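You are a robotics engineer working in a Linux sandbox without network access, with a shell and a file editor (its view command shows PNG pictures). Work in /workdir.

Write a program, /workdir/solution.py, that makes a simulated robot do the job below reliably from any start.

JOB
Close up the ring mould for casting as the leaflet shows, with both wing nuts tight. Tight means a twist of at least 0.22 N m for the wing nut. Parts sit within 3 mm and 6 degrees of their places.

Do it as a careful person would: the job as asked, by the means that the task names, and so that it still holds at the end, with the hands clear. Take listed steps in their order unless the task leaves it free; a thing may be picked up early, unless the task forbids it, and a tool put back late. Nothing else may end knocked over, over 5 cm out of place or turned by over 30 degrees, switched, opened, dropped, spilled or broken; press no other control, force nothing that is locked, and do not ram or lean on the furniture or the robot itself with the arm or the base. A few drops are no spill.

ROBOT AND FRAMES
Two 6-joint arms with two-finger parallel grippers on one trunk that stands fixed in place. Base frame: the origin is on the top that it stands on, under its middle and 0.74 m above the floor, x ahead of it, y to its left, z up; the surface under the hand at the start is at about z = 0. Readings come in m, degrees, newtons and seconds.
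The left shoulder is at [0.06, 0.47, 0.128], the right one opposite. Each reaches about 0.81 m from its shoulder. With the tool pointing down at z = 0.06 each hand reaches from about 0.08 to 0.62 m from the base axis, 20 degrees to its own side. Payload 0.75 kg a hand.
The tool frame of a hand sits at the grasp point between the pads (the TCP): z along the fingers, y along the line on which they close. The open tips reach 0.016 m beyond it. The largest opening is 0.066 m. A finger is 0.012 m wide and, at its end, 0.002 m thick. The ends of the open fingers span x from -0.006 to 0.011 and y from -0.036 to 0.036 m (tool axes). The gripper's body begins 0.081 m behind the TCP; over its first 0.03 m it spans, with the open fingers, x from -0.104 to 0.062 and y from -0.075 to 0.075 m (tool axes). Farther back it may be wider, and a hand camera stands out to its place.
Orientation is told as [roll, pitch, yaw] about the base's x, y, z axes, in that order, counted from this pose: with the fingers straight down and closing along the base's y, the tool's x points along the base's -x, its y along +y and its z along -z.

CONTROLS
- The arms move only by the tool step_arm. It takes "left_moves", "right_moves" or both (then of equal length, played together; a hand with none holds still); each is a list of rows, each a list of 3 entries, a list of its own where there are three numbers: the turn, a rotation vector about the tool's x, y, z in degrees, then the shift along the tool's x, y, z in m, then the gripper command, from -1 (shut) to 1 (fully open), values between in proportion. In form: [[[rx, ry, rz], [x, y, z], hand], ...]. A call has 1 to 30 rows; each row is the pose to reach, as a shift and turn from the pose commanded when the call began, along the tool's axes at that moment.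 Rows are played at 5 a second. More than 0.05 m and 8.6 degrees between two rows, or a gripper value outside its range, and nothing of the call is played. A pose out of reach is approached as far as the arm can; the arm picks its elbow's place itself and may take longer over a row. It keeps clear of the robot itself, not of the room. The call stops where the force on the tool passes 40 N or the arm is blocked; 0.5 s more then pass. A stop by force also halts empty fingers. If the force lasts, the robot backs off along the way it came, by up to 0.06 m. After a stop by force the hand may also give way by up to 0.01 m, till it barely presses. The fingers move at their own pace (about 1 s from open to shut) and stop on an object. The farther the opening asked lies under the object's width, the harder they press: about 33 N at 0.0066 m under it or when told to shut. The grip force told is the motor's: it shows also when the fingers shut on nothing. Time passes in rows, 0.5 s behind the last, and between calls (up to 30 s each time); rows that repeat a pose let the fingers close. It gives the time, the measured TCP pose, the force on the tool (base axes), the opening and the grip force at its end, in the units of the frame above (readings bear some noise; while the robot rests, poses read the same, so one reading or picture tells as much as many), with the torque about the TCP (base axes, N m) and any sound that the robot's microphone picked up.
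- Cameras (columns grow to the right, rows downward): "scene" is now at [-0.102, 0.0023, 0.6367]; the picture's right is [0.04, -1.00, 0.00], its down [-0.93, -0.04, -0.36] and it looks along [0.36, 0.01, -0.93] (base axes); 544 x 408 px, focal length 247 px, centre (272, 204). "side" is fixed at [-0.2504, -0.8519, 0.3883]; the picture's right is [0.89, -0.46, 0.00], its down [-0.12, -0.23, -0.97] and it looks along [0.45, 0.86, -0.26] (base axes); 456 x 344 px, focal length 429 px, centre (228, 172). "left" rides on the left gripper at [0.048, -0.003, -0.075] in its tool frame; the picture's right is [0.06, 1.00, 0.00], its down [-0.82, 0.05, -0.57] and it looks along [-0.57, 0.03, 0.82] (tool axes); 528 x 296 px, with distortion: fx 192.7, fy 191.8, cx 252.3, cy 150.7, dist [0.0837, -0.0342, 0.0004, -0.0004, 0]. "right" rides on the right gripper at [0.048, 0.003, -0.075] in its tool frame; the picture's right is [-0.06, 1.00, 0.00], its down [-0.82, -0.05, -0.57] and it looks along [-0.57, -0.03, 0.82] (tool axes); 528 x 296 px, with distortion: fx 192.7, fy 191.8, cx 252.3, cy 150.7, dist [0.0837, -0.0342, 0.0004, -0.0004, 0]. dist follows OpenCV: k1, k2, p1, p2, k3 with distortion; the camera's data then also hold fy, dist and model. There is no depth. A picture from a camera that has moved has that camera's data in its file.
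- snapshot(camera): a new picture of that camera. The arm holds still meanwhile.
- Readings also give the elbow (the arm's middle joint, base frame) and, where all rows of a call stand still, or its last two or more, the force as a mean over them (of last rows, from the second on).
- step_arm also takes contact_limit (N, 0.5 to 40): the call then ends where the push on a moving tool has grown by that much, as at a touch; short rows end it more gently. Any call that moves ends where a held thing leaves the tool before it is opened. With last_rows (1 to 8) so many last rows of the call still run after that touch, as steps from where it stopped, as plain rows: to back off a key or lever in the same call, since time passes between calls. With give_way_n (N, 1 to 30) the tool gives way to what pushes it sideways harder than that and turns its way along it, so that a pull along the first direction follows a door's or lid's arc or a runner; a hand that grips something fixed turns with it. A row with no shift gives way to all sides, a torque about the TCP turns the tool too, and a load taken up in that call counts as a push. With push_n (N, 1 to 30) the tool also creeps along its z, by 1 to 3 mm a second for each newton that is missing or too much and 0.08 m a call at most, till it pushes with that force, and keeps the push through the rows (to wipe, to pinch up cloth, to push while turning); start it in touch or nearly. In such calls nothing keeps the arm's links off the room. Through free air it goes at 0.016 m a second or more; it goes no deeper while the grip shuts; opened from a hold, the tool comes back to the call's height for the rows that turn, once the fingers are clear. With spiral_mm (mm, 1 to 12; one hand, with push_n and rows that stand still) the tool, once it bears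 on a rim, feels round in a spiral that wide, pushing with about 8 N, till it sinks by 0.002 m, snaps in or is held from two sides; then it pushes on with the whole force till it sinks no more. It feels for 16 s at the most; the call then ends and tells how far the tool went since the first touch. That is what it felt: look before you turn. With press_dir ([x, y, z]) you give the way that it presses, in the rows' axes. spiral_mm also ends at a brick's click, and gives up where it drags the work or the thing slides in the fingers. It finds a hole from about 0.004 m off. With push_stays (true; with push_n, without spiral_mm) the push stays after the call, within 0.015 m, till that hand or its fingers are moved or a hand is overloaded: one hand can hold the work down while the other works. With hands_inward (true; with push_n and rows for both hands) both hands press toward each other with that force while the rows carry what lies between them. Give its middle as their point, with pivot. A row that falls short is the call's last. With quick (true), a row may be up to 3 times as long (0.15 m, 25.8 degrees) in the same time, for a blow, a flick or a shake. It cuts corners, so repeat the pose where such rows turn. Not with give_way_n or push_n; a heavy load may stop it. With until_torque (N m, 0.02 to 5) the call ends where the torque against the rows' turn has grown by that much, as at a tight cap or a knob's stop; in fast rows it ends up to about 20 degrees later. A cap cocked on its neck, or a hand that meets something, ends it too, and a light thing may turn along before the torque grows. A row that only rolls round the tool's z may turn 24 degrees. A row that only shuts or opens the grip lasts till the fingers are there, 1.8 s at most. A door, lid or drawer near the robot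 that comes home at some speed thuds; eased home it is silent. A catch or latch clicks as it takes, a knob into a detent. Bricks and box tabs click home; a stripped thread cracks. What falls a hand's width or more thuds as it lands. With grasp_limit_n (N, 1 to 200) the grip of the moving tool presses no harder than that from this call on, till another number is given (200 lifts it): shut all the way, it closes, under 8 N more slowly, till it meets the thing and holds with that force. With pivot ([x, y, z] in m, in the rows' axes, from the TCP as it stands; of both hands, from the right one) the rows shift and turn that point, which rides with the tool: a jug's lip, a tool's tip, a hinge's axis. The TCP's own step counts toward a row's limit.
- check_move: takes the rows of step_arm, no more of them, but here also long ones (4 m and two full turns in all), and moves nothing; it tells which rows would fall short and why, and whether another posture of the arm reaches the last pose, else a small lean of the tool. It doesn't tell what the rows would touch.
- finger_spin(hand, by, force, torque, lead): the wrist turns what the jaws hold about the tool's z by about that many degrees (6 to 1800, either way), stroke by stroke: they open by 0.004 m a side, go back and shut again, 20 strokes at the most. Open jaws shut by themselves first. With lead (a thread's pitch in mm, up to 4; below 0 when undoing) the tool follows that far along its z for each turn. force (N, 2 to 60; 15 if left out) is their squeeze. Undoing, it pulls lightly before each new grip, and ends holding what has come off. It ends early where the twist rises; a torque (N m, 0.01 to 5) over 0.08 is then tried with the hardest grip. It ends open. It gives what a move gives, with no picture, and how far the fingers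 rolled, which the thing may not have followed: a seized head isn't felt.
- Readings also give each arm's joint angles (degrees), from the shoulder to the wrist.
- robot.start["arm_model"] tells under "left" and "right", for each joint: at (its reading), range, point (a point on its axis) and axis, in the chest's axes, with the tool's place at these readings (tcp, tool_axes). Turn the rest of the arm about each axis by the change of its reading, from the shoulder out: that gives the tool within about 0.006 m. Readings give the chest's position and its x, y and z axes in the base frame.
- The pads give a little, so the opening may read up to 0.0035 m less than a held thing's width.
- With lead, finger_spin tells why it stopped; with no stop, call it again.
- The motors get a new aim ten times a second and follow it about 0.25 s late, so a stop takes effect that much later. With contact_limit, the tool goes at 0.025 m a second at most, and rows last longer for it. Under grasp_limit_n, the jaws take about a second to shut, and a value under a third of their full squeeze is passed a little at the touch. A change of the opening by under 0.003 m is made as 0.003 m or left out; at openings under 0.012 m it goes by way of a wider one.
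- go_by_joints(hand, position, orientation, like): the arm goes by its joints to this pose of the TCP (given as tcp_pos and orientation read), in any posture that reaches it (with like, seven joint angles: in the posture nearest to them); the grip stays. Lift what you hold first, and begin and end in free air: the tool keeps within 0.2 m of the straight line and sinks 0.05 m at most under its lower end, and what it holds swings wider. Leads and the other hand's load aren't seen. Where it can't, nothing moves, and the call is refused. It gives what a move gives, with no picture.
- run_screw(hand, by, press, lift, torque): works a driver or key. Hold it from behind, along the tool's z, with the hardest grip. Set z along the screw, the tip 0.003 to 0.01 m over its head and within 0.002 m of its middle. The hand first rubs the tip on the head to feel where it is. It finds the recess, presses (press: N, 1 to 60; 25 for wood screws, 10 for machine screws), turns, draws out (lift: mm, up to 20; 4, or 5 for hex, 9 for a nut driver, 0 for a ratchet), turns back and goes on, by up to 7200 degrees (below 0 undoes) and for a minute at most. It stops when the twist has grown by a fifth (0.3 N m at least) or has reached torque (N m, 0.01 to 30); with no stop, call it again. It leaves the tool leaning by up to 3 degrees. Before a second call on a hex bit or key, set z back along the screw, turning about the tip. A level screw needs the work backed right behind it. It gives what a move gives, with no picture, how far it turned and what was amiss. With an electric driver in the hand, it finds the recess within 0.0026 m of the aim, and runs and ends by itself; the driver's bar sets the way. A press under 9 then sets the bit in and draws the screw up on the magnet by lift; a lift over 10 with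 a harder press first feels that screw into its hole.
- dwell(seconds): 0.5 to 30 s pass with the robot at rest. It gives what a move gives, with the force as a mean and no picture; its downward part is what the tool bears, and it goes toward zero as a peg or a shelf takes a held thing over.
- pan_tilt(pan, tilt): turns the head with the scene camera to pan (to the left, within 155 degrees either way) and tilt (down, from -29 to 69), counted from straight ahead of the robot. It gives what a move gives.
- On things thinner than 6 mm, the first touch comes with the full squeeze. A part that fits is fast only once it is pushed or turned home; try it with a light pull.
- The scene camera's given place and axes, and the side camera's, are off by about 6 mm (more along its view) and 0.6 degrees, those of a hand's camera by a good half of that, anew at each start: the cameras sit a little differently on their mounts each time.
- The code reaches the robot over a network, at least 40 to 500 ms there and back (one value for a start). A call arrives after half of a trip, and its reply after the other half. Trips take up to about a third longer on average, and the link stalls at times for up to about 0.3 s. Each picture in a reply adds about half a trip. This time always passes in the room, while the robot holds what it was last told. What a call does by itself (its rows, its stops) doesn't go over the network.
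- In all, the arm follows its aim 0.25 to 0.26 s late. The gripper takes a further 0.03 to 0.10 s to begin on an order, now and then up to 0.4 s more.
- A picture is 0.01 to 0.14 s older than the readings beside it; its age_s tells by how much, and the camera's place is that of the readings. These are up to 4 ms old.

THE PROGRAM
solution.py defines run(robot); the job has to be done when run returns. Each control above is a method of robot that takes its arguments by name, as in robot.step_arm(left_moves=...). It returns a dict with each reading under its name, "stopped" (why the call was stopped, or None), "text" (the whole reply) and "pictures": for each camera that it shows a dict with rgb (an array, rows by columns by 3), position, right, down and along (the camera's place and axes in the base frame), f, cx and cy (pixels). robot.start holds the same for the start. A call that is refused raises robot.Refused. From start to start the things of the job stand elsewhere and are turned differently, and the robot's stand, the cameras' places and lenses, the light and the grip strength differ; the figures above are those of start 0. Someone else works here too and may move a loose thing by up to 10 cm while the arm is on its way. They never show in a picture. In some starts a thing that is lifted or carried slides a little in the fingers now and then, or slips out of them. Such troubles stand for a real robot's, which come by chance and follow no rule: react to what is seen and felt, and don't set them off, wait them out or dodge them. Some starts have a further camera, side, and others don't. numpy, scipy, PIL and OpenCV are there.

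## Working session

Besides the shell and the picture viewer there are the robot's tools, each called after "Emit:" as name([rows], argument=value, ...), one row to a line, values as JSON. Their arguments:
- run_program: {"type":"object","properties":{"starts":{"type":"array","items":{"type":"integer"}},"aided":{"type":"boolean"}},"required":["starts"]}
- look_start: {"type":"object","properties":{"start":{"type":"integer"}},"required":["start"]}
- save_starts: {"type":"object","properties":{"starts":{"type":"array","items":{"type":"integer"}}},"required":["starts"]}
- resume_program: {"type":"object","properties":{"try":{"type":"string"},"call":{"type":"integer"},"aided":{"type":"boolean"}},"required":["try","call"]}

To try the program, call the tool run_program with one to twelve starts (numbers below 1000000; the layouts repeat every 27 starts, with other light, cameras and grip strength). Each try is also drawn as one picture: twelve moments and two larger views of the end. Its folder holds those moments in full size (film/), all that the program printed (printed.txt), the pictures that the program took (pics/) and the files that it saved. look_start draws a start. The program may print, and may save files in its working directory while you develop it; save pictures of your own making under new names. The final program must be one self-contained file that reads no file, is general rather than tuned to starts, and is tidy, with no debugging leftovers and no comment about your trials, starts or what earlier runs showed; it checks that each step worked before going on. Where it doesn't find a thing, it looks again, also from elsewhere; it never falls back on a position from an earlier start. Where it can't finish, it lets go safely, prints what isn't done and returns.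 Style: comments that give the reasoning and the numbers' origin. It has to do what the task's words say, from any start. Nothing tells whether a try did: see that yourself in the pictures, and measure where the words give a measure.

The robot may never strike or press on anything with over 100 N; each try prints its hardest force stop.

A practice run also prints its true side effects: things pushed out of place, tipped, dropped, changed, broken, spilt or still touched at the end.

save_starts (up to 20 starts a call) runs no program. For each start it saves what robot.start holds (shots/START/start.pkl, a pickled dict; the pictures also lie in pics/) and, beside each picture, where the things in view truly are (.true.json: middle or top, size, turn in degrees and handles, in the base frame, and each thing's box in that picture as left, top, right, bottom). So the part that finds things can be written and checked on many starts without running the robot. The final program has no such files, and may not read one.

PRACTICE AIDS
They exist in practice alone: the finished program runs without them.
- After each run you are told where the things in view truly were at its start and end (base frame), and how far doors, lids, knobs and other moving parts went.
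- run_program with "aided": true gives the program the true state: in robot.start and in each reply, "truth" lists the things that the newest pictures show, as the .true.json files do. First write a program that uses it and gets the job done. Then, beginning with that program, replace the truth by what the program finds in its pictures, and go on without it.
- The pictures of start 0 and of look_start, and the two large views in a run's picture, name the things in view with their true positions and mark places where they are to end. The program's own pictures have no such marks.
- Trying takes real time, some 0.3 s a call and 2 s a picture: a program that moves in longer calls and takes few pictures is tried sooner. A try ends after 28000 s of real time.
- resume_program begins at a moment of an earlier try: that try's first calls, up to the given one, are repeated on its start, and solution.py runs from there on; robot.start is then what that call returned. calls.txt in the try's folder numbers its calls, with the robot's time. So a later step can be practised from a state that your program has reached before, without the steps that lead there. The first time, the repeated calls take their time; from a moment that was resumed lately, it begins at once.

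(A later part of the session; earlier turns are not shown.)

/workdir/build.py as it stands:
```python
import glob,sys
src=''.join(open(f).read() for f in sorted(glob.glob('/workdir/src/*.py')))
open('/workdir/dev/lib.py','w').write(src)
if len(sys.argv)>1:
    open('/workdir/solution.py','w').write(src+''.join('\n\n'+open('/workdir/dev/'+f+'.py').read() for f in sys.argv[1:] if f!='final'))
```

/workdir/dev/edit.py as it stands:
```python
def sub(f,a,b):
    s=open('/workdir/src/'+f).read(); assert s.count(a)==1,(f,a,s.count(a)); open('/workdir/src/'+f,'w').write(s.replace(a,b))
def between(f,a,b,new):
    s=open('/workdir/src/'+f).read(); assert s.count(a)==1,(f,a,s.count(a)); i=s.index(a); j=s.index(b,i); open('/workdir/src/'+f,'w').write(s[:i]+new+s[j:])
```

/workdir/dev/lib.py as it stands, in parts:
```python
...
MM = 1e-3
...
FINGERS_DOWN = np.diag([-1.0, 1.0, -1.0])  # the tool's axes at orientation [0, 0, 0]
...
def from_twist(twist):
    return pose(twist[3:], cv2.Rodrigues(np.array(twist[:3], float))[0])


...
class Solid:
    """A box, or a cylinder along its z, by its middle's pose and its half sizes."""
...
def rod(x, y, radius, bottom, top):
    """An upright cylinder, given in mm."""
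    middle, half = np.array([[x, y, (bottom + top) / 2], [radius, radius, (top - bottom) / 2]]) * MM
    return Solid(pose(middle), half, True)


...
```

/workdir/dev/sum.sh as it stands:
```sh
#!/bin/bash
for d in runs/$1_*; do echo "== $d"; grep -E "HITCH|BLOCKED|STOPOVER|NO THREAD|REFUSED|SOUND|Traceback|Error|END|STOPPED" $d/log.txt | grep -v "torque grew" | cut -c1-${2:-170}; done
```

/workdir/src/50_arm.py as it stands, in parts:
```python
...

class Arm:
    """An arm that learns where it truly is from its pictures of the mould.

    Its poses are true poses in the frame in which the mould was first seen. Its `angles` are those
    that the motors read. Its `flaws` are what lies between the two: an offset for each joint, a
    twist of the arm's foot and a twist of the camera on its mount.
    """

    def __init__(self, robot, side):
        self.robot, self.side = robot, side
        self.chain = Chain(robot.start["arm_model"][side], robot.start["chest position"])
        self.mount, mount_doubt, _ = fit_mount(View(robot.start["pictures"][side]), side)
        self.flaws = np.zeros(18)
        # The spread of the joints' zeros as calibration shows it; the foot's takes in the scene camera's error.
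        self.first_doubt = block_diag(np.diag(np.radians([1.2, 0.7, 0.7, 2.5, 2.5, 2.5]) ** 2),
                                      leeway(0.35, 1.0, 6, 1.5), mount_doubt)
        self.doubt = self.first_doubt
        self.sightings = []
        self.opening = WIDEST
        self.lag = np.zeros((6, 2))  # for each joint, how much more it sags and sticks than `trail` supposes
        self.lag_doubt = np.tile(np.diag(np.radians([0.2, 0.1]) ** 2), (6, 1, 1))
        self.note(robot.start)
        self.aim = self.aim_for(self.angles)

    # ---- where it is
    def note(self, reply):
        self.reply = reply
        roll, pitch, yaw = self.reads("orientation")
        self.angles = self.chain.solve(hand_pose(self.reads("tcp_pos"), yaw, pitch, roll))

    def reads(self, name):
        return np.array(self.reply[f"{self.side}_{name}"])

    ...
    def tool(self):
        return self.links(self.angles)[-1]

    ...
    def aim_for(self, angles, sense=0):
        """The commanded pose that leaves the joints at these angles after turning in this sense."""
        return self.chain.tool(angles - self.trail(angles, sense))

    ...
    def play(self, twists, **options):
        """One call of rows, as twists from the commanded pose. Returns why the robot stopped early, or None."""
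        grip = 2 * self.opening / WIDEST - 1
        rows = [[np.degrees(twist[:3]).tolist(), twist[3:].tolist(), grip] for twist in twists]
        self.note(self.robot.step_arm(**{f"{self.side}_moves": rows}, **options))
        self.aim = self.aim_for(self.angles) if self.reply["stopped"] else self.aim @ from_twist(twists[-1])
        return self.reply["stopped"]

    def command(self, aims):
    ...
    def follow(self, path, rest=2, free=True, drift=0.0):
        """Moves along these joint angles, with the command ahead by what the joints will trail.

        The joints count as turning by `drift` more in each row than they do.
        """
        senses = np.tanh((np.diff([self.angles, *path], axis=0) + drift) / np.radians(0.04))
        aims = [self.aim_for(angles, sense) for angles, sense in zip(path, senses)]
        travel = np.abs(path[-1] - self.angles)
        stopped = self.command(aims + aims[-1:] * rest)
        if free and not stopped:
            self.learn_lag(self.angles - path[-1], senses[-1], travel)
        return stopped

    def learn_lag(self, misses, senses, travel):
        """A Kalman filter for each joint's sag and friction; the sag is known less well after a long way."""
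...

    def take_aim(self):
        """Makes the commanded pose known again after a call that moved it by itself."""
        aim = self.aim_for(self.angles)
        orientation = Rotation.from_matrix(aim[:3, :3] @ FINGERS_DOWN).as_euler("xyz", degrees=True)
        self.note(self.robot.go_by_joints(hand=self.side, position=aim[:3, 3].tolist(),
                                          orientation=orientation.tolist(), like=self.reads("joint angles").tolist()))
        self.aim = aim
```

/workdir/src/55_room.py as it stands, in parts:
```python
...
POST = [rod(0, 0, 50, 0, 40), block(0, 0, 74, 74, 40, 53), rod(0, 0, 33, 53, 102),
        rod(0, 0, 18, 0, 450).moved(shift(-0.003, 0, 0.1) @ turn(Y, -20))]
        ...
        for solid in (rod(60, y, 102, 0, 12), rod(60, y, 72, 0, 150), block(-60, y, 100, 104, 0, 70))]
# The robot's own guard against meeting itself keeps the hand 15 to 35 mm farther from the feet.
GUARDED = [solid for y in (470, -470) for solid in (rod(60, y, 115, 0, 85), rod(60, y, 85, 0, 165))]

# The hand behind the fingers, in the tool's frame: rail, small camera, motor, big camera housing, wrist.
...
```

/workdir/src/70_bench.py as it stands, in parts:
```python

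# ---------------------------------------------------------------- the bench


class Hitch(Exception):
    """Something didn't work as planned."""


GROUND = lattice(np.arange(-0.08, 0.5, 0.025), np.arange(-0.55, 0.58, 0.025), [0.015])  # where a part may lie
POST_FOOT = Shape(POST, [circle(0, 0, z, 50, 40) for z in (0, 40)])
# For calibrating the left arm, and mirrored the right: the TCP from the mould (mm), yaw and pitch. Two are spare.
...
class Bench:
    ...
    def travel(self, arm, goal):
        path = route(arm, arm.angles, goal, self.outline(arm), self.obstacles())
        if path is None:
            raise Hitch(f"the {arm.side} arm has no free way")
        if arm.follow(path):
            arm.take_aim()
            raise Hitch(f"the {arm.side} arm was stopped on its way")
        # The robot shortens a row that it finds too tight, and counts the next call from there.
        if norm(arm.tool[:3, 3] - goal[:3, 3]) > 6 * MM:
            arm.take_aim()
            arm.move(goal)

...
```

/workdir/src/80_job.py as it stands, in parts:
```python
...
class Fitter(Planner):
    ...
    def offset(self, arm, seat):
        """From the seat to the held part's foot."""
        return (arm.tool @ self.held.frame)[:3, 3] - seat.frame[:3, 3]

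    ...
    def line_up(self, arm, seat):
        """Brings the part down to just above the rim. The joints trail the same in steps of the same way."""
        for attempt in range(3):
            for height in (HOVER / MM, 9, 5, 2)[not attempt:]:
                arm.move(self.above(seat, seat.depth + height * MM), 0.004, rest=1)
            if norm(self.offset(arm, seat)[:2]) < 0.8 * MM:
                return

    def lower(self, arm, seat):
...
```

```bash
cd /workdir/dev; python3 - <<'E'
from edit import *
sub('70_bench.py','''class Hitch(Exception):
    """Something didn't work as planned."""


GROUND''','GROUND')
sub('70_bench.py','''- the bench


GROUND''','''- the bench

GROUND''')
sub('50_arm.py','''class Arm:
    """An arm that''','''class Hitch(Exception):
    """Something didn't work as planned."""


class Arm:
    """An arm that''')
sub('50_arm.py','''        self.lag = np.zeros((6, 2))  # for each joint, how much more it sags and sticks than `trail` supposes
        self.lag_doubt = np.tile(np.diag(np.radians([0.2, 0.1]) ** 2), (6, 1, 1))
        self.note(robot.start)
        self.aim = self.aim_for(self.angles)
''','''        self.forget_lag()
        self.note(robot.start)
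        # Rows count from the commanded pose, which the robot doesn't tell. While `adrift`, it is only guessed.
        self.aim, self.adrift = self.aim_for(self.angles), True
''')
sub('50_arm.py','''        self.aim = self.aim_for(self.angles) if self.reply["stopped"] else self.aim @ from_twist(twists[-1])
        return self.reply["stopped"]
''','''        self.aim = self.aim @ from_twist(twists[-1])
        # The robot also shortens a row that it finds too near to itself, and counts the next call from there.
        if self.reply["stopped"] or "out of reach" in self.reply["text"]:
            self.aim, self.adrift = self.aim_for(self.angles), True
        return self.reply["stopped"]
''')
sub('50_arm.py','''        if free and not stopped:
            self.learn_lag(self.angles - path[-1], senses[-1], travel)
        return stopped
''','''        if free and not self.adrift:
            self.learn_lag(self.angles - path[-1], senses[-1], travel)
        return stopped

    def forget_lag(self):
        self.lag = np.zeros((6, 2))  # for each joint, how much more it sags and sticks than `trail` supposes
        self.lag_doubt = np.tile(np.diag(np.radians([0.2, 0.1]) ** 2), (6, 1, 1))
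''')
between('50_arm.py','    def take_aim(self):','        self.aim = aim\n','''    def take_aim(self):
        """Makes the commanded pose known again. What the joints seemed to lag while it wasn't is of no use."""
        self.forget_lag()
        aim = self.aim_for(self.angles)
        orientation = Rotation.from_matrix(aim[:3, :3] @ FINGERS_DOWN).as_euler("xyz", degrees=True)
        try:
            self.note(self.robot.go_by_joints(hand=self.side, position=aim[:3, 3].tolist(),
                                              orientation=orientation.tolist(),
                                              like=self.reads("joint angles").tolist()))
        except self.robot.Refused as refusal:
            self.adrift = True
            raise Hitch(f"the {self.side} arm is at the end of its reach") from refusal
''')
sub('50_arm.py','        self.aim = aim\n','        self.aim, self.adrift = aim, False\n')
sub('70_bench.py','''        # The robot shortens a row that it finds too tight, and counts the next call from there.
        if norm(arm.tool[:3, 3] - goal[:3, 3]) > 6 * MM:
''','''        if arm.adrift or norm(arm.tool[:3, 3] - goal[:3, 3]) > 6 * MM:
''')
sub('80_job.py','''            if norm(self.offset(arm, seat)[:2]) < 0.8 * MM:
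                return
''','''            miss = norm(self.offset(arm, seat)[:2])
            if miss < 0.8 * MM:
                return
            if miss > 3 * MM and attempt < 2:  # more than friction accounts for
                arm.take_aim()
''')
sub('55_room.py','''# The robot's own guard against meeting itself keeps the hand 15 to 35 mm farther from the feet.
GUARDED = [solid for y in (470, -470) for solid in (rod(60, y, 115, 0, 85), rod(60, y, 85, 0, 165))]
''','''# The robot's own guard against meeting itself keeps the hand 15 to 35 mm from the feet, and 10 mm from the post.
GUARDED = ([solid for y in (470, -470) for solid in (rod(60, y, 115, 0, 85), rod(60, y, 85, 0, 165))]
           + [Solid(solid.frame, solid.half + 8 * MM, True) for solid in POST[2:]])
''')
E
cd ..; python3 build.py; cd dev; (timeout 570 python3 u14.py 0 1 2 3 4 5 6 8 9 10 11 12 13 > /tmp/a1.txt 2>&1 &); timeout 570 python3 u14.py 14 15 16 17 18 19 20 21 22 23 24 25 26 7 > /tmp/a2.txt 2>&1; sleep 20; cat /tmp/a1.txt /tmp/a2.txt
```

```text
0 11 ['via [0.28 0.06]']
1 11 ['via [0.32 0.06]']
2 12 ['via [0.28 0.06]']
3 12 []
4 12 ['via [ 0.28 -0.12]']
5 11 ['via [ 0.08 -0.12]', 'via [0.02 0.18]']
6 11 ['via [0.32 0.  ]']
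8 11 []
9 12 []
10 10 []
11 12 ['via [ 0.32 -0.02]']
12 12 []
13 12 ['via [0.28 0.04]']
14 11 []
15 12 []
16 12 []
17 12 ['via [0.28 0.04]', 'via [0.28 0.  ]']
18 12 []
19 11 []
20 12 ['via [0.3  0.05]']
21 12 ['via [ 0.32 -0.02]']
22 12 []
23 12 []
24 12 ['via [ 0.32 -0.1 ]']
25 12 []
26 11 []
7 11 ['via [ 0.24 -0.1 ]']
```

```bash
cd /workdir/dev; python3 - <<'E'
from edit import *
sub('50_arm.py','''class Hitch(Exception):
    """Something didn't work as planned."""


class Arm:''','class Arm:')
sub('70_bench.py','''- the bench

GROUND''','''- the bench


class Hitch(Exception):
    """Something didn't work as planned."""


GROUND''')
sub('50_arm.py','''        except self.robot.Refused as refusal:
            self.adrift = True
            raise Hitch(f"the {self.side} arm is at the end of its reach") from refusal
        self.aim, self.adrift = aim, False
''','''            self.aim, self.adrift = aim, False
        except self.robot.Refused:  # too near to the robot itself; the next way's end will do
            self.aim, self.adrift = aim, True
''')
E
cd ..; sed -n '/def play/,/def learn_lag/p;/def take_aim/,$p' src/50_arm.py; python3 build.py rec hooks m1; python3 -c "print([(s,s%27) for s in (1037,1043,1034,1046,1049,1029)])"
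```

```text
    def play(self, twists, **options):
        """One call of rows, as twists from the commanded pose. Returns why the robot stopped early, or None."""
        grip = 2 * self.opening / WIDEST - 1
        rows = [[np.degrees(twist[:3]).tolist(), twist[3:].tolist(), grip] for twist in twists]
        self.note(self.robot.step_arm(**{f"{self.side}_moves": rows}, **options))
        self.aim = self.aim @ from_twist(twists[-1])
        # The robot also shortens a row that it finds too near to itself, and counts the next call from there.
        if self.reply["stopped"] or "out of reach" in self.reply["text"]:
            self.aim, self.adrift = self.aim_for(self.angles), True
        return self.reply["stopped"]

    def command(self, aims):
        """Leads the commanded pose through these poses, or till the robot stops."""
        fine, last = [], self.aim
        for aim in aims:
            gap = gap_between(last, aim)
            count = int(max(norm(gap[3:]) / 0.048, np.degrees(norm(gap[:3])) / 8.4)) + 1  # a row's limits
            fine += [nudged(last, gap * k / count) for k in range(1, count + 1)]
            last = aim
        # Twenty rows turn by less than half a turn, so that their rotation vectors don't wrap.
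        for chunk in np.array_split(fine, (len(fine) + 19) // 20):
            if self.play([to_twist(inverse(self.aim) @ aim) for aim in chunk]):
                return self.reply["stopped"]
        return None

    def follow(self, path, rest=2, free=True, drift=0.0):
        """Moves along these joint angles, with the command ahead by what the joints will trail.

        The joints count as turning by `drift` more in each row than they do.
        """
        senses = np.tanh((np.diff([self.angles, *path], axis=0) + drift) / np.radians(0.04))
        aims = [self.aim_for(angles, sense) for angles, sense in zip(path, senses)]
        travel = np.abs(path[-1] - self.angles)
        stopped = self.command(aims + aims[-1:] * rest)
        if free and not self.adrift:
            self.learn_lag(self.angles - path[-1], senses[-1], travel)
        return stopped

    def forget_lag(self):
        self.lag = np.zeros((6, 2))  # for each joint, how much more it sags and sticks than `trail` supposes
        self.lag_doubt = np.tile(np.diag(np.radians([0.2, 0.1]) ** 2), (6, 1, 1))

    def learn_lag(self, misses, senses, travel):
    def take_aim(self):
        """Makes the commanded pose known again. What the joints seemed to lag while it wasn't is of no use."""
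        self.forget_lag()
        aim = self.aim_for(self.angles)
        orientation = Rotation.from_matrix(aim[:3, :3] @ FINGERS_DOWN).as_euler("xyz", degrees=True)
        try:
            self.note(self.robot.go_by_joints(hand=self.side, position=aim[:3, 3].tolist(),
                                              orientation=orientation.tolist(),
                                              like=self.reads("joint angles").tolist()))
            self.aim, self.adrift = aim, False
        except self.robot.Refused:  # too near to the robot itself; the next way's end will do
            self.aim, self.adrift = aim, True
[(1037, 11), (1043, 17), (1034, 8), (1046, 20), (1049, 23), (1029, 3)]
```

Emit:
run_program(starts=[1037,1043,1034,1046,1049,1029], aided=true)

```text
start 1037: the program ran to its end; ended at 978 s after 580 calls; force stops 0; side effects: none; picture: runs/039_start1037/film.png
truly, at the start (base frame, m): dowel pin middle [0.315, 0.132, 0.016], turned 122.0 degrees; dowel pin middle [0.059, 0.207, 0.016], turned -98.0 degrees; slot core middle [0.125, 0.305, 0.015], turned 26.0 degrees; slot core middle [0.321, 0.03, 0.015], turned 32.0 degrees; slot core middle [-0.01, 0.249, 0.015], turned -149.0 degrees; slot core middle [0.079, -0.078, 0.015], turned 146.0 degrees; upper mould half middle [0.283, -0.296, 0.017], turned 164.0 degrees; pouring bush middle [0.331, -0.044, 0.02], turned -30.0 degrees; thick washer middle [0.078, 0.037, 0.003], turned 122.0 degrees; thick washer middle [0.299, -0.101, 0.003], turned 79.0 degrees; wing nut middle [0.066, -0.185, 0.011], turned 0.0 degrees; wing nut middle [0.098, -0.251, 0.011], turned 165.0 degrees; mould leaflet middle [0.495, 0.094, 0.133], turned -83.0 degrees; dowel holder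 middle [0.256, 0.32, 0.008], turned -90.0 degrees; aluminium ingot middle [0.501, 0.395, 0.016], turned 3.0 degrees
truly, at the end (base frame, m): dowel pin middle [0.233, 0.129, 0.028], turned -73.0 degrees; dowel pin middle [0.159, -0.029, 0.028], turned -68.0 degrees; slot core middle [0.168, 0.085, 0.027], turned 90.0 degrees; slot core middle [0.168, 0.015, 0.027], turned -90.0 degrees; slot core middle [0.224, 0.015, 0.027], turned -90.0 degrees; slot core middle [0.224, 0.085, 0.027], turned 90.0 degrees; upper mould half middle [0.196, 0.051, 0.041], turned 90.0 degrees; pouring bush middle [0.196, 0.051, 0.064], turned 180.0 degrees; thick washer middle [0.196, 0.129, 0.038], turned 76.0 degrees; thick washer middle [0.196, -0.029, 0.038], turned -71.0 degrees; wing nut middle [0.196, -0.029, 0.052], turned -31.0 degrees; wing nut middle [0.196, 0.129, 0.051], turned -171.0 degrees; raw rectangle ring middle [0.26, -0.625, 0.025], turned -90.0 degrees; raw d-ring middle [0.303, -0.625, 0.027], turned -90.0 degrees; raw slider middle [0.217, -0.625, 0.026], turned -90.0 degrees; dowel holder middle [0.256, 0.32, 0.008], turned -90.0 degrees
The mould is closed and both wing nuts are tight.

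start 1043: the program ran to its end; ended at 1317 s after 730 calls; force stops 0; side effects: none; picture: runs/039_start1043/film.png
truly, at the start (base frame, m): dowel pin middle [0.234, 0.175, 0.016], turned 67.0 degrees; dowel pin middle [-0.015, 0.148, 0.016], turned -9.0 degrees; slot core middle [0.3, 0.079, 0.015], turned -113.0 degrees; slot core middle [0.291, -0.013, 0.015], turned 67.0 degrees; slot core middle [-0.019, 0.236, 0.015], turned -72.0 degrees; slot core middle [-0.069, 0.08, 0.015], turned 81.0 degrees; upper mould half middle [0.198, -0.175, 0.017], turned 47.0 degrees; pouring bush middle [0.299, 0.162, 0.02], turned -163.0 degrees; thick washer middle [0.063, 0.216, 0.003], turned -58.0 degrees; thick washer middle [0.112, 0.271, 0.003], turned -93.0 degrees; wing nut middle [0.062, 0.101, 0.011], turned 15.0 degrees; wing nut middle [0.003, -0.316, 0.011], turned 138.0 degrees; mould leaflet middle [0.438, 0.018, 0.133], turned -92.0 degrees; aluminium ingot middle [0.451, 0.395, 0.016], turned 3.0 degrees; aluminium ingot middle [0.446, 0.47, 0.016], turned -2.0 degrees; dowel holder middle [0.206, 0.32, 0.008], turned -90.0 degrees
truly, at the end (base frame, m): dowel pin middle [0.109, -0.029, 0.028], turned -110.0 degrees; dowel pin middle [0.183, 0.129, 0.028], turned 66.0 degrees; slot core middle [0.118, 0.085, 0.027], turned -90.0 degrees; slot core middle [0.174, 0.015, 0.027], turned 90.0 degrees; slot core middle [0.174, 0.085, 0.027], turned 90.0 degrees; slot core middle [0.118, 0.015, 0.027], turned -90.0 degrees; upper mould half middle [0.146, 0.05, 0.041], turned 90.0 degrees; pouring bush middle [0.146, 0.051, 0.064], turned 47.0 degrees; thick washer middle [0.146, -0.028, 0.038], turned -42.0 degrees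; thick washer middle [0.145, 0.13, 0.038], turned -153.0 degrees; wing nut middle [0.146, 0.129, 0.052], turned 4.0 degrees; wing nut middle [0.146, -0.029, 0.052], turned -27.0 degrees; raw d-ring middle [0.253, -0.625, 0.027], turned -90.0 degrees; raw rectangle ring middle [0.21, -0.625, 0.025], turned -90.0 degrees; raw slider middle [0.167, -0.625, 0.026], turned -90.0 degrees; dowel holder middle [0.206, 0.32, 0.008], turned -90.0 degrees
The mould is closed and both wing nuts are tight.

start 1034: the program ran to its end; ended at 1110 s after 600 calls; force stops 0; side effects: none; picture: runs/039_start1034/film.png
truly, at the start (base frame, m): dowel pin middle [0.114, 0.191, 0.016], turned -174.0 degrees; dowel pin middle [0.07, 0.095, 0.016], turned 111.0 degrees; slot core middle [0.283, 0.423, 0.015], turned 113.0 degrees; slot core middle [0.082, -0.066, 0.015], turned 127.0 degrees; slot core middle [0.169, 0.294, 0.015], turned -36.0 degrees; slot core middle [0.01, 0.161, 0.015], turned 176.0 degrees; upper mould half middle [0.22, -0.306, 0.017], turned -92.0 degrees; pouring bush middle [0.253, 0.135, 0.02], turned 51.0 degrees; thick washer middle [0.085, 0.035, 0.003], turned 105.0 degrees; thick washer middle [0.321, -0.046, 0.003], turned -111.0 degrees; wing nut middle [-0.009, -0.218, 0.011], turned -74.0 degrees; wing nut middle [0.07, -0.136, 0.011], turned 8.0 degrees; mould leaflet middle [0.485, -0.098, 0.133], turned -98.0 degrees; dowel holder middle [0.256, 0.27, 0.008], turned -90.0 degrees; aluminium ingot middle [0.501, 0.345, 0.016], turned 3.0 degrees; aluminium ingot middle [0.496, 0.42, 0.016], turned -2.0 degrees
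truly, at the end (base frame, m): dowel pin middle [0.233, 0.079, 0.028], turned -169.0 degrees; dowel pin middle [0.159, -0.079, 0.028], turned -124.0 degrees; slot core middle [0.168, 0.035, 0.027], turned -90.0 degrees; slot core middle [0.224, -0.035, 0.027], turned -90.0 degrees; slot core middle [0.224, 0.035, 0.027], turned -90.0 degrees; slot core middle [0.168, -0.035, 0.027], turned -90.0 degrees; upper mould half middle [0.196, 0.001, 0.041], turned -90.0 degrees; pouring bush middle [0.196, 0.001, 0.064], turned -9.0 degrees; thick washer middle [0.197, 0.079, 0.038], turned -89.0 degrees; thick washer middle [0.196, -0.078, 0.038], turned -158.0 degrees; wing nut middle [0.196, 0.079, 0.052], turned 154.0 degrees; wing nut middle [0.196, -0.079, 0.052], turned -31.0 degrees; raw rectangle ring middle [0.26, -0.675, 0.025], turned -90.0 degrees; raw d-ring middle [0.303, -0.675, 0.027], turned -90.0 degrees; raw slider middle [0.217, -0.675, 0.026], turned -90.0 degrees; dowel holder middle [0.256, 0.27, 0.008], turned -90.0 degrees
The mould is closed and both wing nuts are tight.

start 1046: the program ran to its end; ended at 1139 s after 455 calls; force stops 0; side effects: none; picture: runs/039_start1046/film.png
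truly, at the start (base frame, m): dowel pin middle [0.159, 0.163, 0.016], turned 60.0 degrees; dowel pin middle [0.019, 0.143, 0.016], turned 13.0 degrees; slot core middle [0.122, 0.071, 0.015], turned -56.0 degrees; slot core middle [0.317, -0.002, 0.015], turned -143.0 degrees; slot core middle [0.118, 0.177, 0.015], turned 39.0 degrees; slot core middle [0.316, 0.152, 0.015], turned 99.0 degrees; upper mould half middle [0.239, -0.359, 0.017], turned 102.0 degrees; pouring bush middle [0.085, 0.288, 0.016], turned 67.0 degrees; thick washer middle [0.136, -0.125, 0.003], turned 142.0 degrees; thick washer middle [0.105, -0.229, 0.003], turned -112.0 degrees; wing nut middle [0.095, -0.005, 0.011], turned -17.0 degrees; wing nut middle [0.079, -0.15, 0.011], turned 110.0 degrees; aluminium ingot middle [0.496, 0.42, 0.016], turned -2.0 degrees; aluminium ingot middle [0.501, 0.345, 0.016], turned 3.0 degrees; dowel holder middle [0.174, 0.301, 0.008], turned -114.0 degrees; mould leaflet middle [0.489, -0.047, 0.133], turned -90.0 degrees
truly, at the end (base frame, m): dowel pin middle [0.159, -0.079, 0.028], turned -124.0 degrees; dowel pin middle [0.233, 0.079, 0.028], turned -16.0 degrees; slot core middle [0.168, -0.035, 0.027], turned -90.0 degrees; slot core middle [0.224, -0.035, 0.027], turned -90.0 degrees; slot core middle [0.224, 0.035, 0.027], turned 90.0 degrees; slot core middle [0.168, 0.035, 0.027], turned 90.0 degrees; upper mould half middle [0.197, 0.0, 0.041], turned -90.0 degrees; pouring bush middle [0.327, 0.061, 0.017], turned -23.0 degrees; thick washer middle [0.136, -0.125, 0.003], turned 142.0 degrees; thick washer middle [0.105, -0.229, 0.003], turned -112.0 degrees; wing nut middle [0.095, -0.005, 0.011], turned -17.0 degrees; wing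 nut middle [0.079, -0.15, 0.011], turned 110.0 degrees; raw rectangle ring middle [0.26, -0.675, 0.025], turned -90.0 degrees; raw d-ring middle [0.303, -0.675, 0.027], turned -90.0 degrees; raw slider middle [0.217, -0.675, 0.026], turned -90.0 degrees; dowel holder middle [0.174, 0.301, 0.008], turned -114.0 degrees
Stopped: the pouring bush isn't where it was.
Not done: 1 x pouring bush not fitted, 2 x wing nut not fitted, 2 x washer not fitted, 2 x wing nut not tight.

start 1049: the program ran to its end; ended at 1086 s after 591 calls; force stops 0; side effects: none; picture: runs/039_start1049/film.png
truly, at the start (base frame, m): dowel pin middle [0.002, 0.267, 0.016], turned -113.0 degrees; slot core middle [0.1, 0.256, 0.015], turned -72.0 degrees; slot core middle [0.045, 0.106, 0.015], turned -168.0 degrees; slot core middle [0.269, 0.365, 0.015], turned 98.0 degrees; slot core middle [-0.064, 0.218, 0.015], turned -84.0 degrees; upper mould half middle [0.244, -0.343, 0.017], turned 12.0 degrees; pouring bush middle [0.234, 0.13, 0.02], turned -92.0 degrees; thick washer middle [0.028, -0.095, 0.003], turned -140.0 degrees; thick washer middle [0.028, -0.325, 0.003], turned -81.0 degrees; wing nut middle [0.007, -0.219, 0.011], turned 36.0 degrees; wing nut middle [0.306, -0.081, 0.011], turned 122.0 degrees; aluminium ingot middle [0.446, 0.42, 0.016], turned -2.0 degrees; aluminium ingot middle [0.451, 0.345, 0.016], turned 3.0 degrees; dowel holder middle [0.206, 0.27, 0.008], turned -90.0 degrees; raw d-ring middle [0.253, -0.675, 0.027], turned -90.0 degrees; raw rectangle ring middle [0.21, -0.675, 0.025], turned -90.0 degrees
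truly, at the end (base frame, m): dowel pin middle [0.183, 0.079, 0.028], turned 37.0 degrees; slot core middle [0.118, -0.035, 0.027], turned 90.0 degrees; slot core middle [0.118, 0.035, 0.027], turned -90.0 degrees; slot core middle [0.174, 0.035, 0.027], turned -90.0 degrees; slot core middle [0.174, -0.035, 0.027], turned 90.0 degrees; upper mould half middle [0.146, -0.001, 0.041], turned 90.0 degrees; pouring bush middle [0.146, 0.0, 0.064], turned 73.0 degrees; thick washer middle [0.146, -0.079, 0.038], turned -16.0 degrees; thick washer middle [0.147, 0.079, 0.038], turned 116.0 degrees; wing nut middle [0.146, -0.079, 0.052], turned -24.0 degrees; wing nut middle [0.146, 0.079, 0.052], turned -21.0 degrees; raw d-ring middle [0.253, -0.675, 0.027], turned -90.0 degrees; aluminium ingot middle [0.446, 0.42, 0.016], turned -2.0 degrees; raw rectangle ring middle [0.21, -0.675, 0.025], turned -90.0 degrees; dowel holder middle [0.206, 0.27, 0.008], turned -90.0 degrees; raw slider middle [0.167, -0.675, 0.026], turned -90.0 degrees
The mould is closed and both wing nuts are tight.

start 1029: the program ran to its end; ended at 938 s after 584 calls; force stops 0; side effects: none; picture: runs/039_start1029/film.png
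truly, at the start (base frame, m): dowel pin middle [0.097, 0.29, 0.016], turned -171.0 degrees; slot core middle [0.333, 0.033, 0.015], turned -98.0 degrees; slot core middle [0.125, -0.07, 0.015], turned 105.0 degrees; slot core middle [0.24, 0.43, 0.015], turned 126.0 degrees; slot core middle [0.311, 0.11, 0.015], turned 75.0 degrees; upper mould half middle [0.238, -0.261, 0.017], turned 24.0 degrees; pouring bush middle [0.345, 0.28, 0.02], turned -13.0 degrees; thick washer middle [0.065, -0.089, 0.003], turned 71.0 degrees; thick washer middle [0.01, -0.328, 0.003], turned 77.0 degrees; wing nut middle [0.089, -0.23, 0.011], turned 16.0 degrees; wing nut middle [0.294, -0.02, 0.011], turned -158.0 degrees; aluminium ingot middle [0.496, 0.42, 0.016], turned -2.0 degrees; aluminium ingot middle [0.501, 0.345, 0.016], turned 3.0 degrees; raw d-ring middle [0.303, -0.675, 0.027], turned -90.0 degrees; dowel holder middle [0.256, 0.27, 0.008], turned -90.0 degrees; raw rectangle ring middle [0.26, -0.675, 0.025], turned -90.0 degrees
truly, at the end (base frame, m): dowel pin middle [0.159, -0.079, 0.028], turned 69.0 degrees; dowel pin middle [0.233, 0.079, 0.028], turned 108.0 degrees; slot core middle [0.224, 0.035, 0.027], turned -90.0 degrees; slot core middle [0.168, -0.035, 0.027], turned -90.0 degrees; slot core middle [0.224, -0.035, 0.027], turned -90.0 degrees; slot core middle [0.168, 0.035, 0.027], turned 90.0 degrees; upper mould half middle [0.196, 0.0, 0.041], turned 90.0 degrees; pouring bush middle [0.196, 0.0, 0.064], turned -13.0 degrees; thick washer middle [0.195, -0.079, 0.038], turned 86.0 degrees; thick washer middle [0.196, 0.08, 0.038], turned 153.0 degrees; wing nut middle [0.196, -0.079, 0.052], turned -31.0 degrees; wing nut middle [0.196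, 0.079, 0.052], turned -169.0 degrees; raw rectangle ring middle [0.26, -0.675, 0.025], turned -90.0 degrees; raw d-ring middle [0.303, -0.675, 0.027], turned -90.0 degrees; raw slider middle [0.217, -0.675, 0.026], turned -90.0 degrees; dowel holder middle [0.256, 0.27, 0.008], turned -90.0 degrees
The mould is closed and both wing nuts are tight.
```

```bash
cd /workdir; dev/sum.sh 039 130 | grep -v "BLOCKED" ; sed -n '/PLAN pouring/,$p' runs/039_start1046/log.txt | cut -c1-190 | head -130
```

```text
== runs/039_start1029
END t 937.9 calls 584 real 1964 cpu 61 MB 367
== runs/039_start1034
END t 1109.8 calls 600 real 2291 cpu 63 MB 398
== runs/039_start1037
PLAN wing nut right -10.0 lean 0 cost 0.0 open 30 nut(100,-249)0.99 -> [320.   0.   0.] STOPOVER 7.2s call 381
END t 978.3 calls 580 real 1922 cpu 62 MB 380
== runs/039_start1043
HITCH in insert : the slot core doesn't go into its seat t 528.5 call 299
PLAN wing nut left -18.3 lean 15 cost 2.0 open 30 nut(59,99)0.96 -> [260.  40.   0.] STOPOVER 35.4s call 483
PLAN wing nut right -12.6 lean 15 cost 2.0 open 30 nut(-0,-317)0.90 -> [260. -20.   0.] STOPOVER 35.7s call 532
END t 1316.5 calls 730 real 2688 cpu 151 MB 371
== runs/039_start1046
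PLAN pouring bush left -20.5 lean 90 cost 7.0 open 54 bushL(82,289)0.72 -> [320.  40.  16.] STOPOVER 51.0s call 229
HITCH in find_again : the pouring bush isn't where it was t 449.3 call 254
HITCH in choose : no pouring bush was found t 600.1 call 310
HITCH in choose : no pouring bush was found t 779.0 call 360
HITCH in find_again : the pouring bush isn't where it was t 1034.9 call 424
HITCH in find_again : the pouring bush isn't where it was t 1051.6 call 430
HITCH in find_again : the pouring bush isn't where it was t 1072.1 call 436
HITCH in find_again : the pouring bush isn't where it was t 1092.7 call 442
HITCH in find_again : the pouring bush isn't where it was t 1113.5 call 448
HITCH in find_again : the pouring bush isn't where it was t 1134.1 call 454
END t 1139.4 calls 455 real 2166 cpu 295 MB 679
== runs/039_start1049
HITCH in find_again : the slot core isn't where it was t 235.8 call 111
STOPPED step_arm stopped in row 6 (left hand): the held thing left the tool; the commanded pose is now the measured one
HITCH in check_hold : the slot core slipped out of the fingers t 253.7 call 123
HITCH in find_again : the slot core isn't where it was t 261.3 call 127
END t 1085.4 calls 591 real 2202 cpu 58 MB 384
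PLAN pouring bush left -20.5 lean 90 cost 7.0 open 54 bushL(82,289)0.72 -> [320.  40.  16.] STOPOVER 51.0s call 229
  take_in left [0.08 0.27 0.07] 5/5 0.4s []
  again [-0.1  -0.14  1.26 -0.56 -1.42 -2.22] sh 0.70 mk 0.24 from plan [-0.1  -0.15 -1.54 -1.21 -0.92 -2.16] T[0.6 0.3 2.2] tilt 90 yaw 67.0
  reached [-0.16  0.11 -0.21 -0.49 -0.07 -0.3 ] [-0.5 -1.4  2.8]
  noted [-0.2  -0.46 -0.  ] T[-0.1  1.7  2.2] tilt 90 yaw 66.0
  picked 0.0377 32.7 hold [-0.14 -0.   -0.02 -0.91 -0.   -1.26]
  hold [0. 0. 0. 0. 0. 0.] 0.0377 T[1.3 1.7 2.5] tilt 89 yaw -1.0
  lined 3 [-0.07  0.39  0.37]
  lowered [ 0.15  0.06 -1.57] [0.6 0.8 0.9]
  set down
CHECKPOINT 252 t 444.4 
PLAN pouring bush left -8.7 lean 40 cost 2.7 open 46 bushL(320,60)1.00 -> [194.98   1.76  43.99] 1.0s call 252
  take_in left [0.32 0.11 0.05] 5/5 0.4s ['bushL(325,57)0.69']
HITCH in find_again : the pouring bush isn't where it was t 449.3 call 254
  take_in left [0.36 0.18 0.17] 5/5 0.4s ['bushL(324,62)0.67']
  take_in left [0.3  0.12 0.17] 5/5 0.4s ['bushL(325,64)0.68']
  take_in right [ 0.36 -0.18  0.17] 5/5 0.6s ['bushL(324,63)0.68']
  take_in left [0.3  0.36 0.17] 5/5 0.3s ['bushL(324,62)0.69']
  take_in right [ 0.18 -0.12  0.17] 5/5 0.8s ['bushL(324,60)0.69']
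  take_in right [ 0.24 -0.3   0.17] 5/5 0.2s ['bushL(324,59)0.67']
  take_in left [0.12 0.24 0.17] 5/5 0.8s ['bushL(325,58)0.66']
  take_in left [0.36 0.24 0.17] 5/5 0.8s ['bushL(324,59)0.65']
  take_in right [ 0.12 -0.24  0.17] 5/5 0.8s ['bushL(325,58)0.65']
  take_in left [0.24 0.54 0.17] 5/5 0.4s ['bushL(325,59)0.65']
  take_in right [ 0.36 -0.42  0.17] 5/5 0.4s ['bushL(324,61)0.65']
  take_in left [0.12 0.24 0.17] 5/5 0.6s ['bushL(324,60)0.65']
  take_in left [0.36 0.3  0.17] 5/5 0.8s ['bushL(324,61)0.64']
  take_in left [0.36 0.36 0.17] 5/5 0.5s ['bushL(324,60)0.65']
  take_in right [ 0.36 -0.42  0.17] 5/5 0.8s ['bushL(324,59)0.65']
  take_in right [-0.   -0.18  0.17] 5/5 1.4s ['bushL(324,60)0.65']
surveyed ['wash(106,-227)1.03', 'wash(136,-124)0.99', 'nut(79,-149)0.98', 'nut(94,-4)0.85', 'bushL(324,60)0.65']
CHECKPOINT 310 t 600.1 
STRAYS ['bushL(401,50)0.55T[-75.4  14.2   1. ] tilt 57 yaw -23.0', 'bushL(191,-100)0.50T[135.7 162.7   1. ] tilt 57 yaw -23.0'] 16s
HITCH in choose : no pouring bush was found t 600.1 call 310
  take_in right [ 0.24 -0.12  0.17] 5/5 1.0s ['bushL(324,64)0.67']
  take_in left [0.36 0.3  0.17] 5/5 0.9s ['bushL(325,64)0.66']
  take_in left [0.12 0.18 0.17] 5/5 1.4s ['bushL(325,62)0.68']
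  take_in right [ 0.24 -0.3   0.17] 5/5 1.3s ['bushL(324,62)0.67']
  take_in right [ 0.3  -0.42  0.17] 5/5 0.7s ['bushL(324,62)0.66']
  take_in left [0.36 0.3  0.17] 5/5 1.6s ['bushL(324,62)0.66']
  take_in left [0.36 0.42 0.17] 5/5 0.7s ['bushL(324,62)0.66']
  take_in left [0.12 0.3  0.17] 5/5 1.1s ['bushL(324,61)0.66']
  take_in right [ 0.12 -0.3   0.17] 5/5 1.7s ['bushL(325,61)0.66']
  take_in right [ 0.36 -0.12  0.17] 5/5 1.3s ['bushL(324,60)0.66']
  take_in right [ 0.12 -0.    0.17] 5/5 1.7s ['bushL(324,60)0.66']
  take_in left [0.3  0.48 0.17] 5/5 1.0s ['bushL(327,67)0.67']
  take_in right [ 0.36 -0.42  0.17] 5/5 1.3s ['bushL(327,67)0.67']
  take_in left [-0.    0.18  0.17] 5/5 1.8s ['bushL(327,67)0.67']
  take_in right [ 0.36 -0.42  0.17] 5/5 1.1s ['bushL(327,67)0.66']
  take_in left [0.3  0.54 0.17] 5/5 1.3s ['bushL(327,67)0.67']
surveyed ['wash(106,-227)1.03', 'wash(136,-124)1.01', 'nut(79,-150)0.93', 'nut(95,-4)0.91', 'bushL(327,67)0.67']
CHECKPOINT 360 t 779.0 
STRAYS ['bushL(401,50)0.52T[-75.4  14.2   1. ] tilt 57 yaw -23.0'] 44s
HITCH in choose : no pouring bush was found t 779.0 call 360
  take_in left [0.36 0.18 0.17] 5/5 1.8s ['bushL(326,65)0.68']
  take_in right [ 0.06 -0.18  0.17] 5/5 2.2s ['bushL(326,63)0.70']
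  take_in right [ 0.18 -0.18  0.17] 5/5 1.8s ['bushL(325,62)0.70']
  take_in left [0.36 0.3  0.17] 5/5 1.2s ['bushL(325,60)0.70']
  take_in right [ 0.3  -0.48  0.17] 5/5 1.1s ['bushL(325,60)0.69']
  take_in left [0.12 0.24 0.17] 5/5 1.3s ['bushL(325,60)0.68']
  take_in left [0.36 0.48 0.17] 5/5 1.2s ['bushL(324,61)0.67']
  take_in left [0.24 0.48 0.17] 5/5 1.2s ['bushL(324,60)0.66']
  take_in right [ 0.24 -0.36  0.17] 5/5 0.9s ['bushL(324,60)0.66']
  take_in right [ 0.36 -0.18  0.17] 5/5 1.9s ['bushL(324,60)0.66']
  take_in left [0.36 0.36 0.17] 5/5 1.9s ['bushL(324,60)0.67']
  take_in left [-0.    0.18  0.17] 5/5 2.0s ['bushL(327,66)0.68']
  take_in right [ 0.36 -0.42  0.17] 5/5 1.5s ['bushL(327,67)0.66']
  take_in right [ 0.06 -0.24  0.17] 5/5 2.9s ['bushL(327,67)0.67']
  take_in left [0.12 0.18 0.17] 5/5 1.2s ['bushL(327,67)0.66']
  take_in right [ 0.36 -0.42  0.17] 5/5 1.7s ['bushL(327,67)0.66']
surveyed ['wash(105,-227)1.05', 'wash(136,-124)1.03', 'nut(79,-150)0.97', 'nut(95,-4)0.89', 'bushL(327,67)0.66']
CHECKPOINT 419 t 991.4 
STRAYS ['bushL(401,50)0.50T[-75.4  14.2   1. ] tilt 57 yaw -23.0', 'bushL(197,101)0.54T[128.3 -38.2   1. ] tilt 57 yaw -23.0'] 60s
PLAN pouring bush left -13.8 lean 40 cost 2.7 open 46 bushL(197,101)0.54 -> [194.98   1.76  43.99] 68.1s call 419
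  take_in left [0.19 0.15 0.06] 5/5 0.2s ['bushL(327,67)0.66']
HITCH in find_again : the pouring bush isn't where it was t 1034.9 call 424
  take_in left [0.3  0.18 0.17] 5/5 0.3s []
surveyed ['wash(105,-227)1.05', 'wash(136,-124)1.03', 'nut(79,-150)0.97', 'nut(95,-4)0.87', 'bush(326,75)0.71']
CHECKPOINT 427 t 1041.2 
PLAN pouring bush left -5.1 lean 0 cost 0.0 open 46 bush(326,75)0.71 -> [194.98   1.76  43.99] 0.1s call 427
  take_in left [0.33 0.08 0.09] 5/5 0.2s []
HITCH in find_again : the pouring bush isn't where it was t 1051.6 call 430
  take_in left [0.36 0.12 0.17] 5/5 0.5s []
surveyed ['wash(105,-227)1.05', 'wash(136,-124)1.03', 'nut(79,-150)0.97', 'nut(95,-4)0.87', 'bush(325,67)0.72']
CHECKPOINT 433 t 1061.7 
PLAN pouring bush left -5.1 lean 0 cost 0.0 open 46 bush(325,67)0.72 -> [194.98   1.76  43.99] 0.2s call 433
  take_in left [0.33 0.07 0.08] 5/5 0.3s []
HITCH in find_again : the pouring bush isn't where it was t 1072.1 call 436
  take_in left [0.36 0.12 0.17] 5/5 0.4s []
surveyed ['wash(105,-227)1.05', 'wash(136,-124)1.03', 'nut(79,-150)0.97', 'nut(95,-4)0.87', 'bush(324,65)0.74']
CHECKPOINT 439 t 1082.4 
PLAN pouring bush left -5.1 lean 0 cost 0.0 open 46 bush(324,65)0.74 -> [194.98   1.76  43.99] 0.1s call 439
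  take_in left [0.32 0.07 0.08] 5/5 0.4s []
HITCH in find_again : the pouring bush isn't where it was t 1092.7 call 442
  take_in left [0.36 0.12 0.17] 5/5 0.5s []
surveyed ['wash(105,-227)1.05', 'wash(136,-124)1.03', 'nut(79,-150)0.97', 'nut(95,-4)0.87', 'bush(324,64)0.73']
CHECKPOINT 445 t 1103.1 
PLAN pouring bush left -5.1 lean 0 cost 0.0 open 46 bush(324,64)0.73 -> [194.98   1.76  43.99] 0.2s call 445
  take_in left [0.33 0.07 0.09] 5/5 0.3s []
HITCH in find_again : the pouring bush isn't where it was t 1113.5 call 448
  take_in left [0.36 0.12 0.17] 5/5 0.4s []
surveyed ['wash(105,-227)1.05', 'wash(136,-124)1.03', 'nut(79,-150)0.97', 'nut(95,-4)0.87', 'bush(324,64)0.71']
CHECKPOINT 451 t 1123.8 
PLAN pouring bush left -5.1 lean 0 cost 0.0 open 46 bush(324,64)0.71 -> [194.98   1.76  43.99] 0.1s call 451
  take_in left [0.32 0.07 0.08] 5/5 0.4s []
HITCH in find_again : the pouring bush isn't where it was t 1134.1 call 454
END t 1139.4 calls 455 real 2166 cpu 295 MB 679
```

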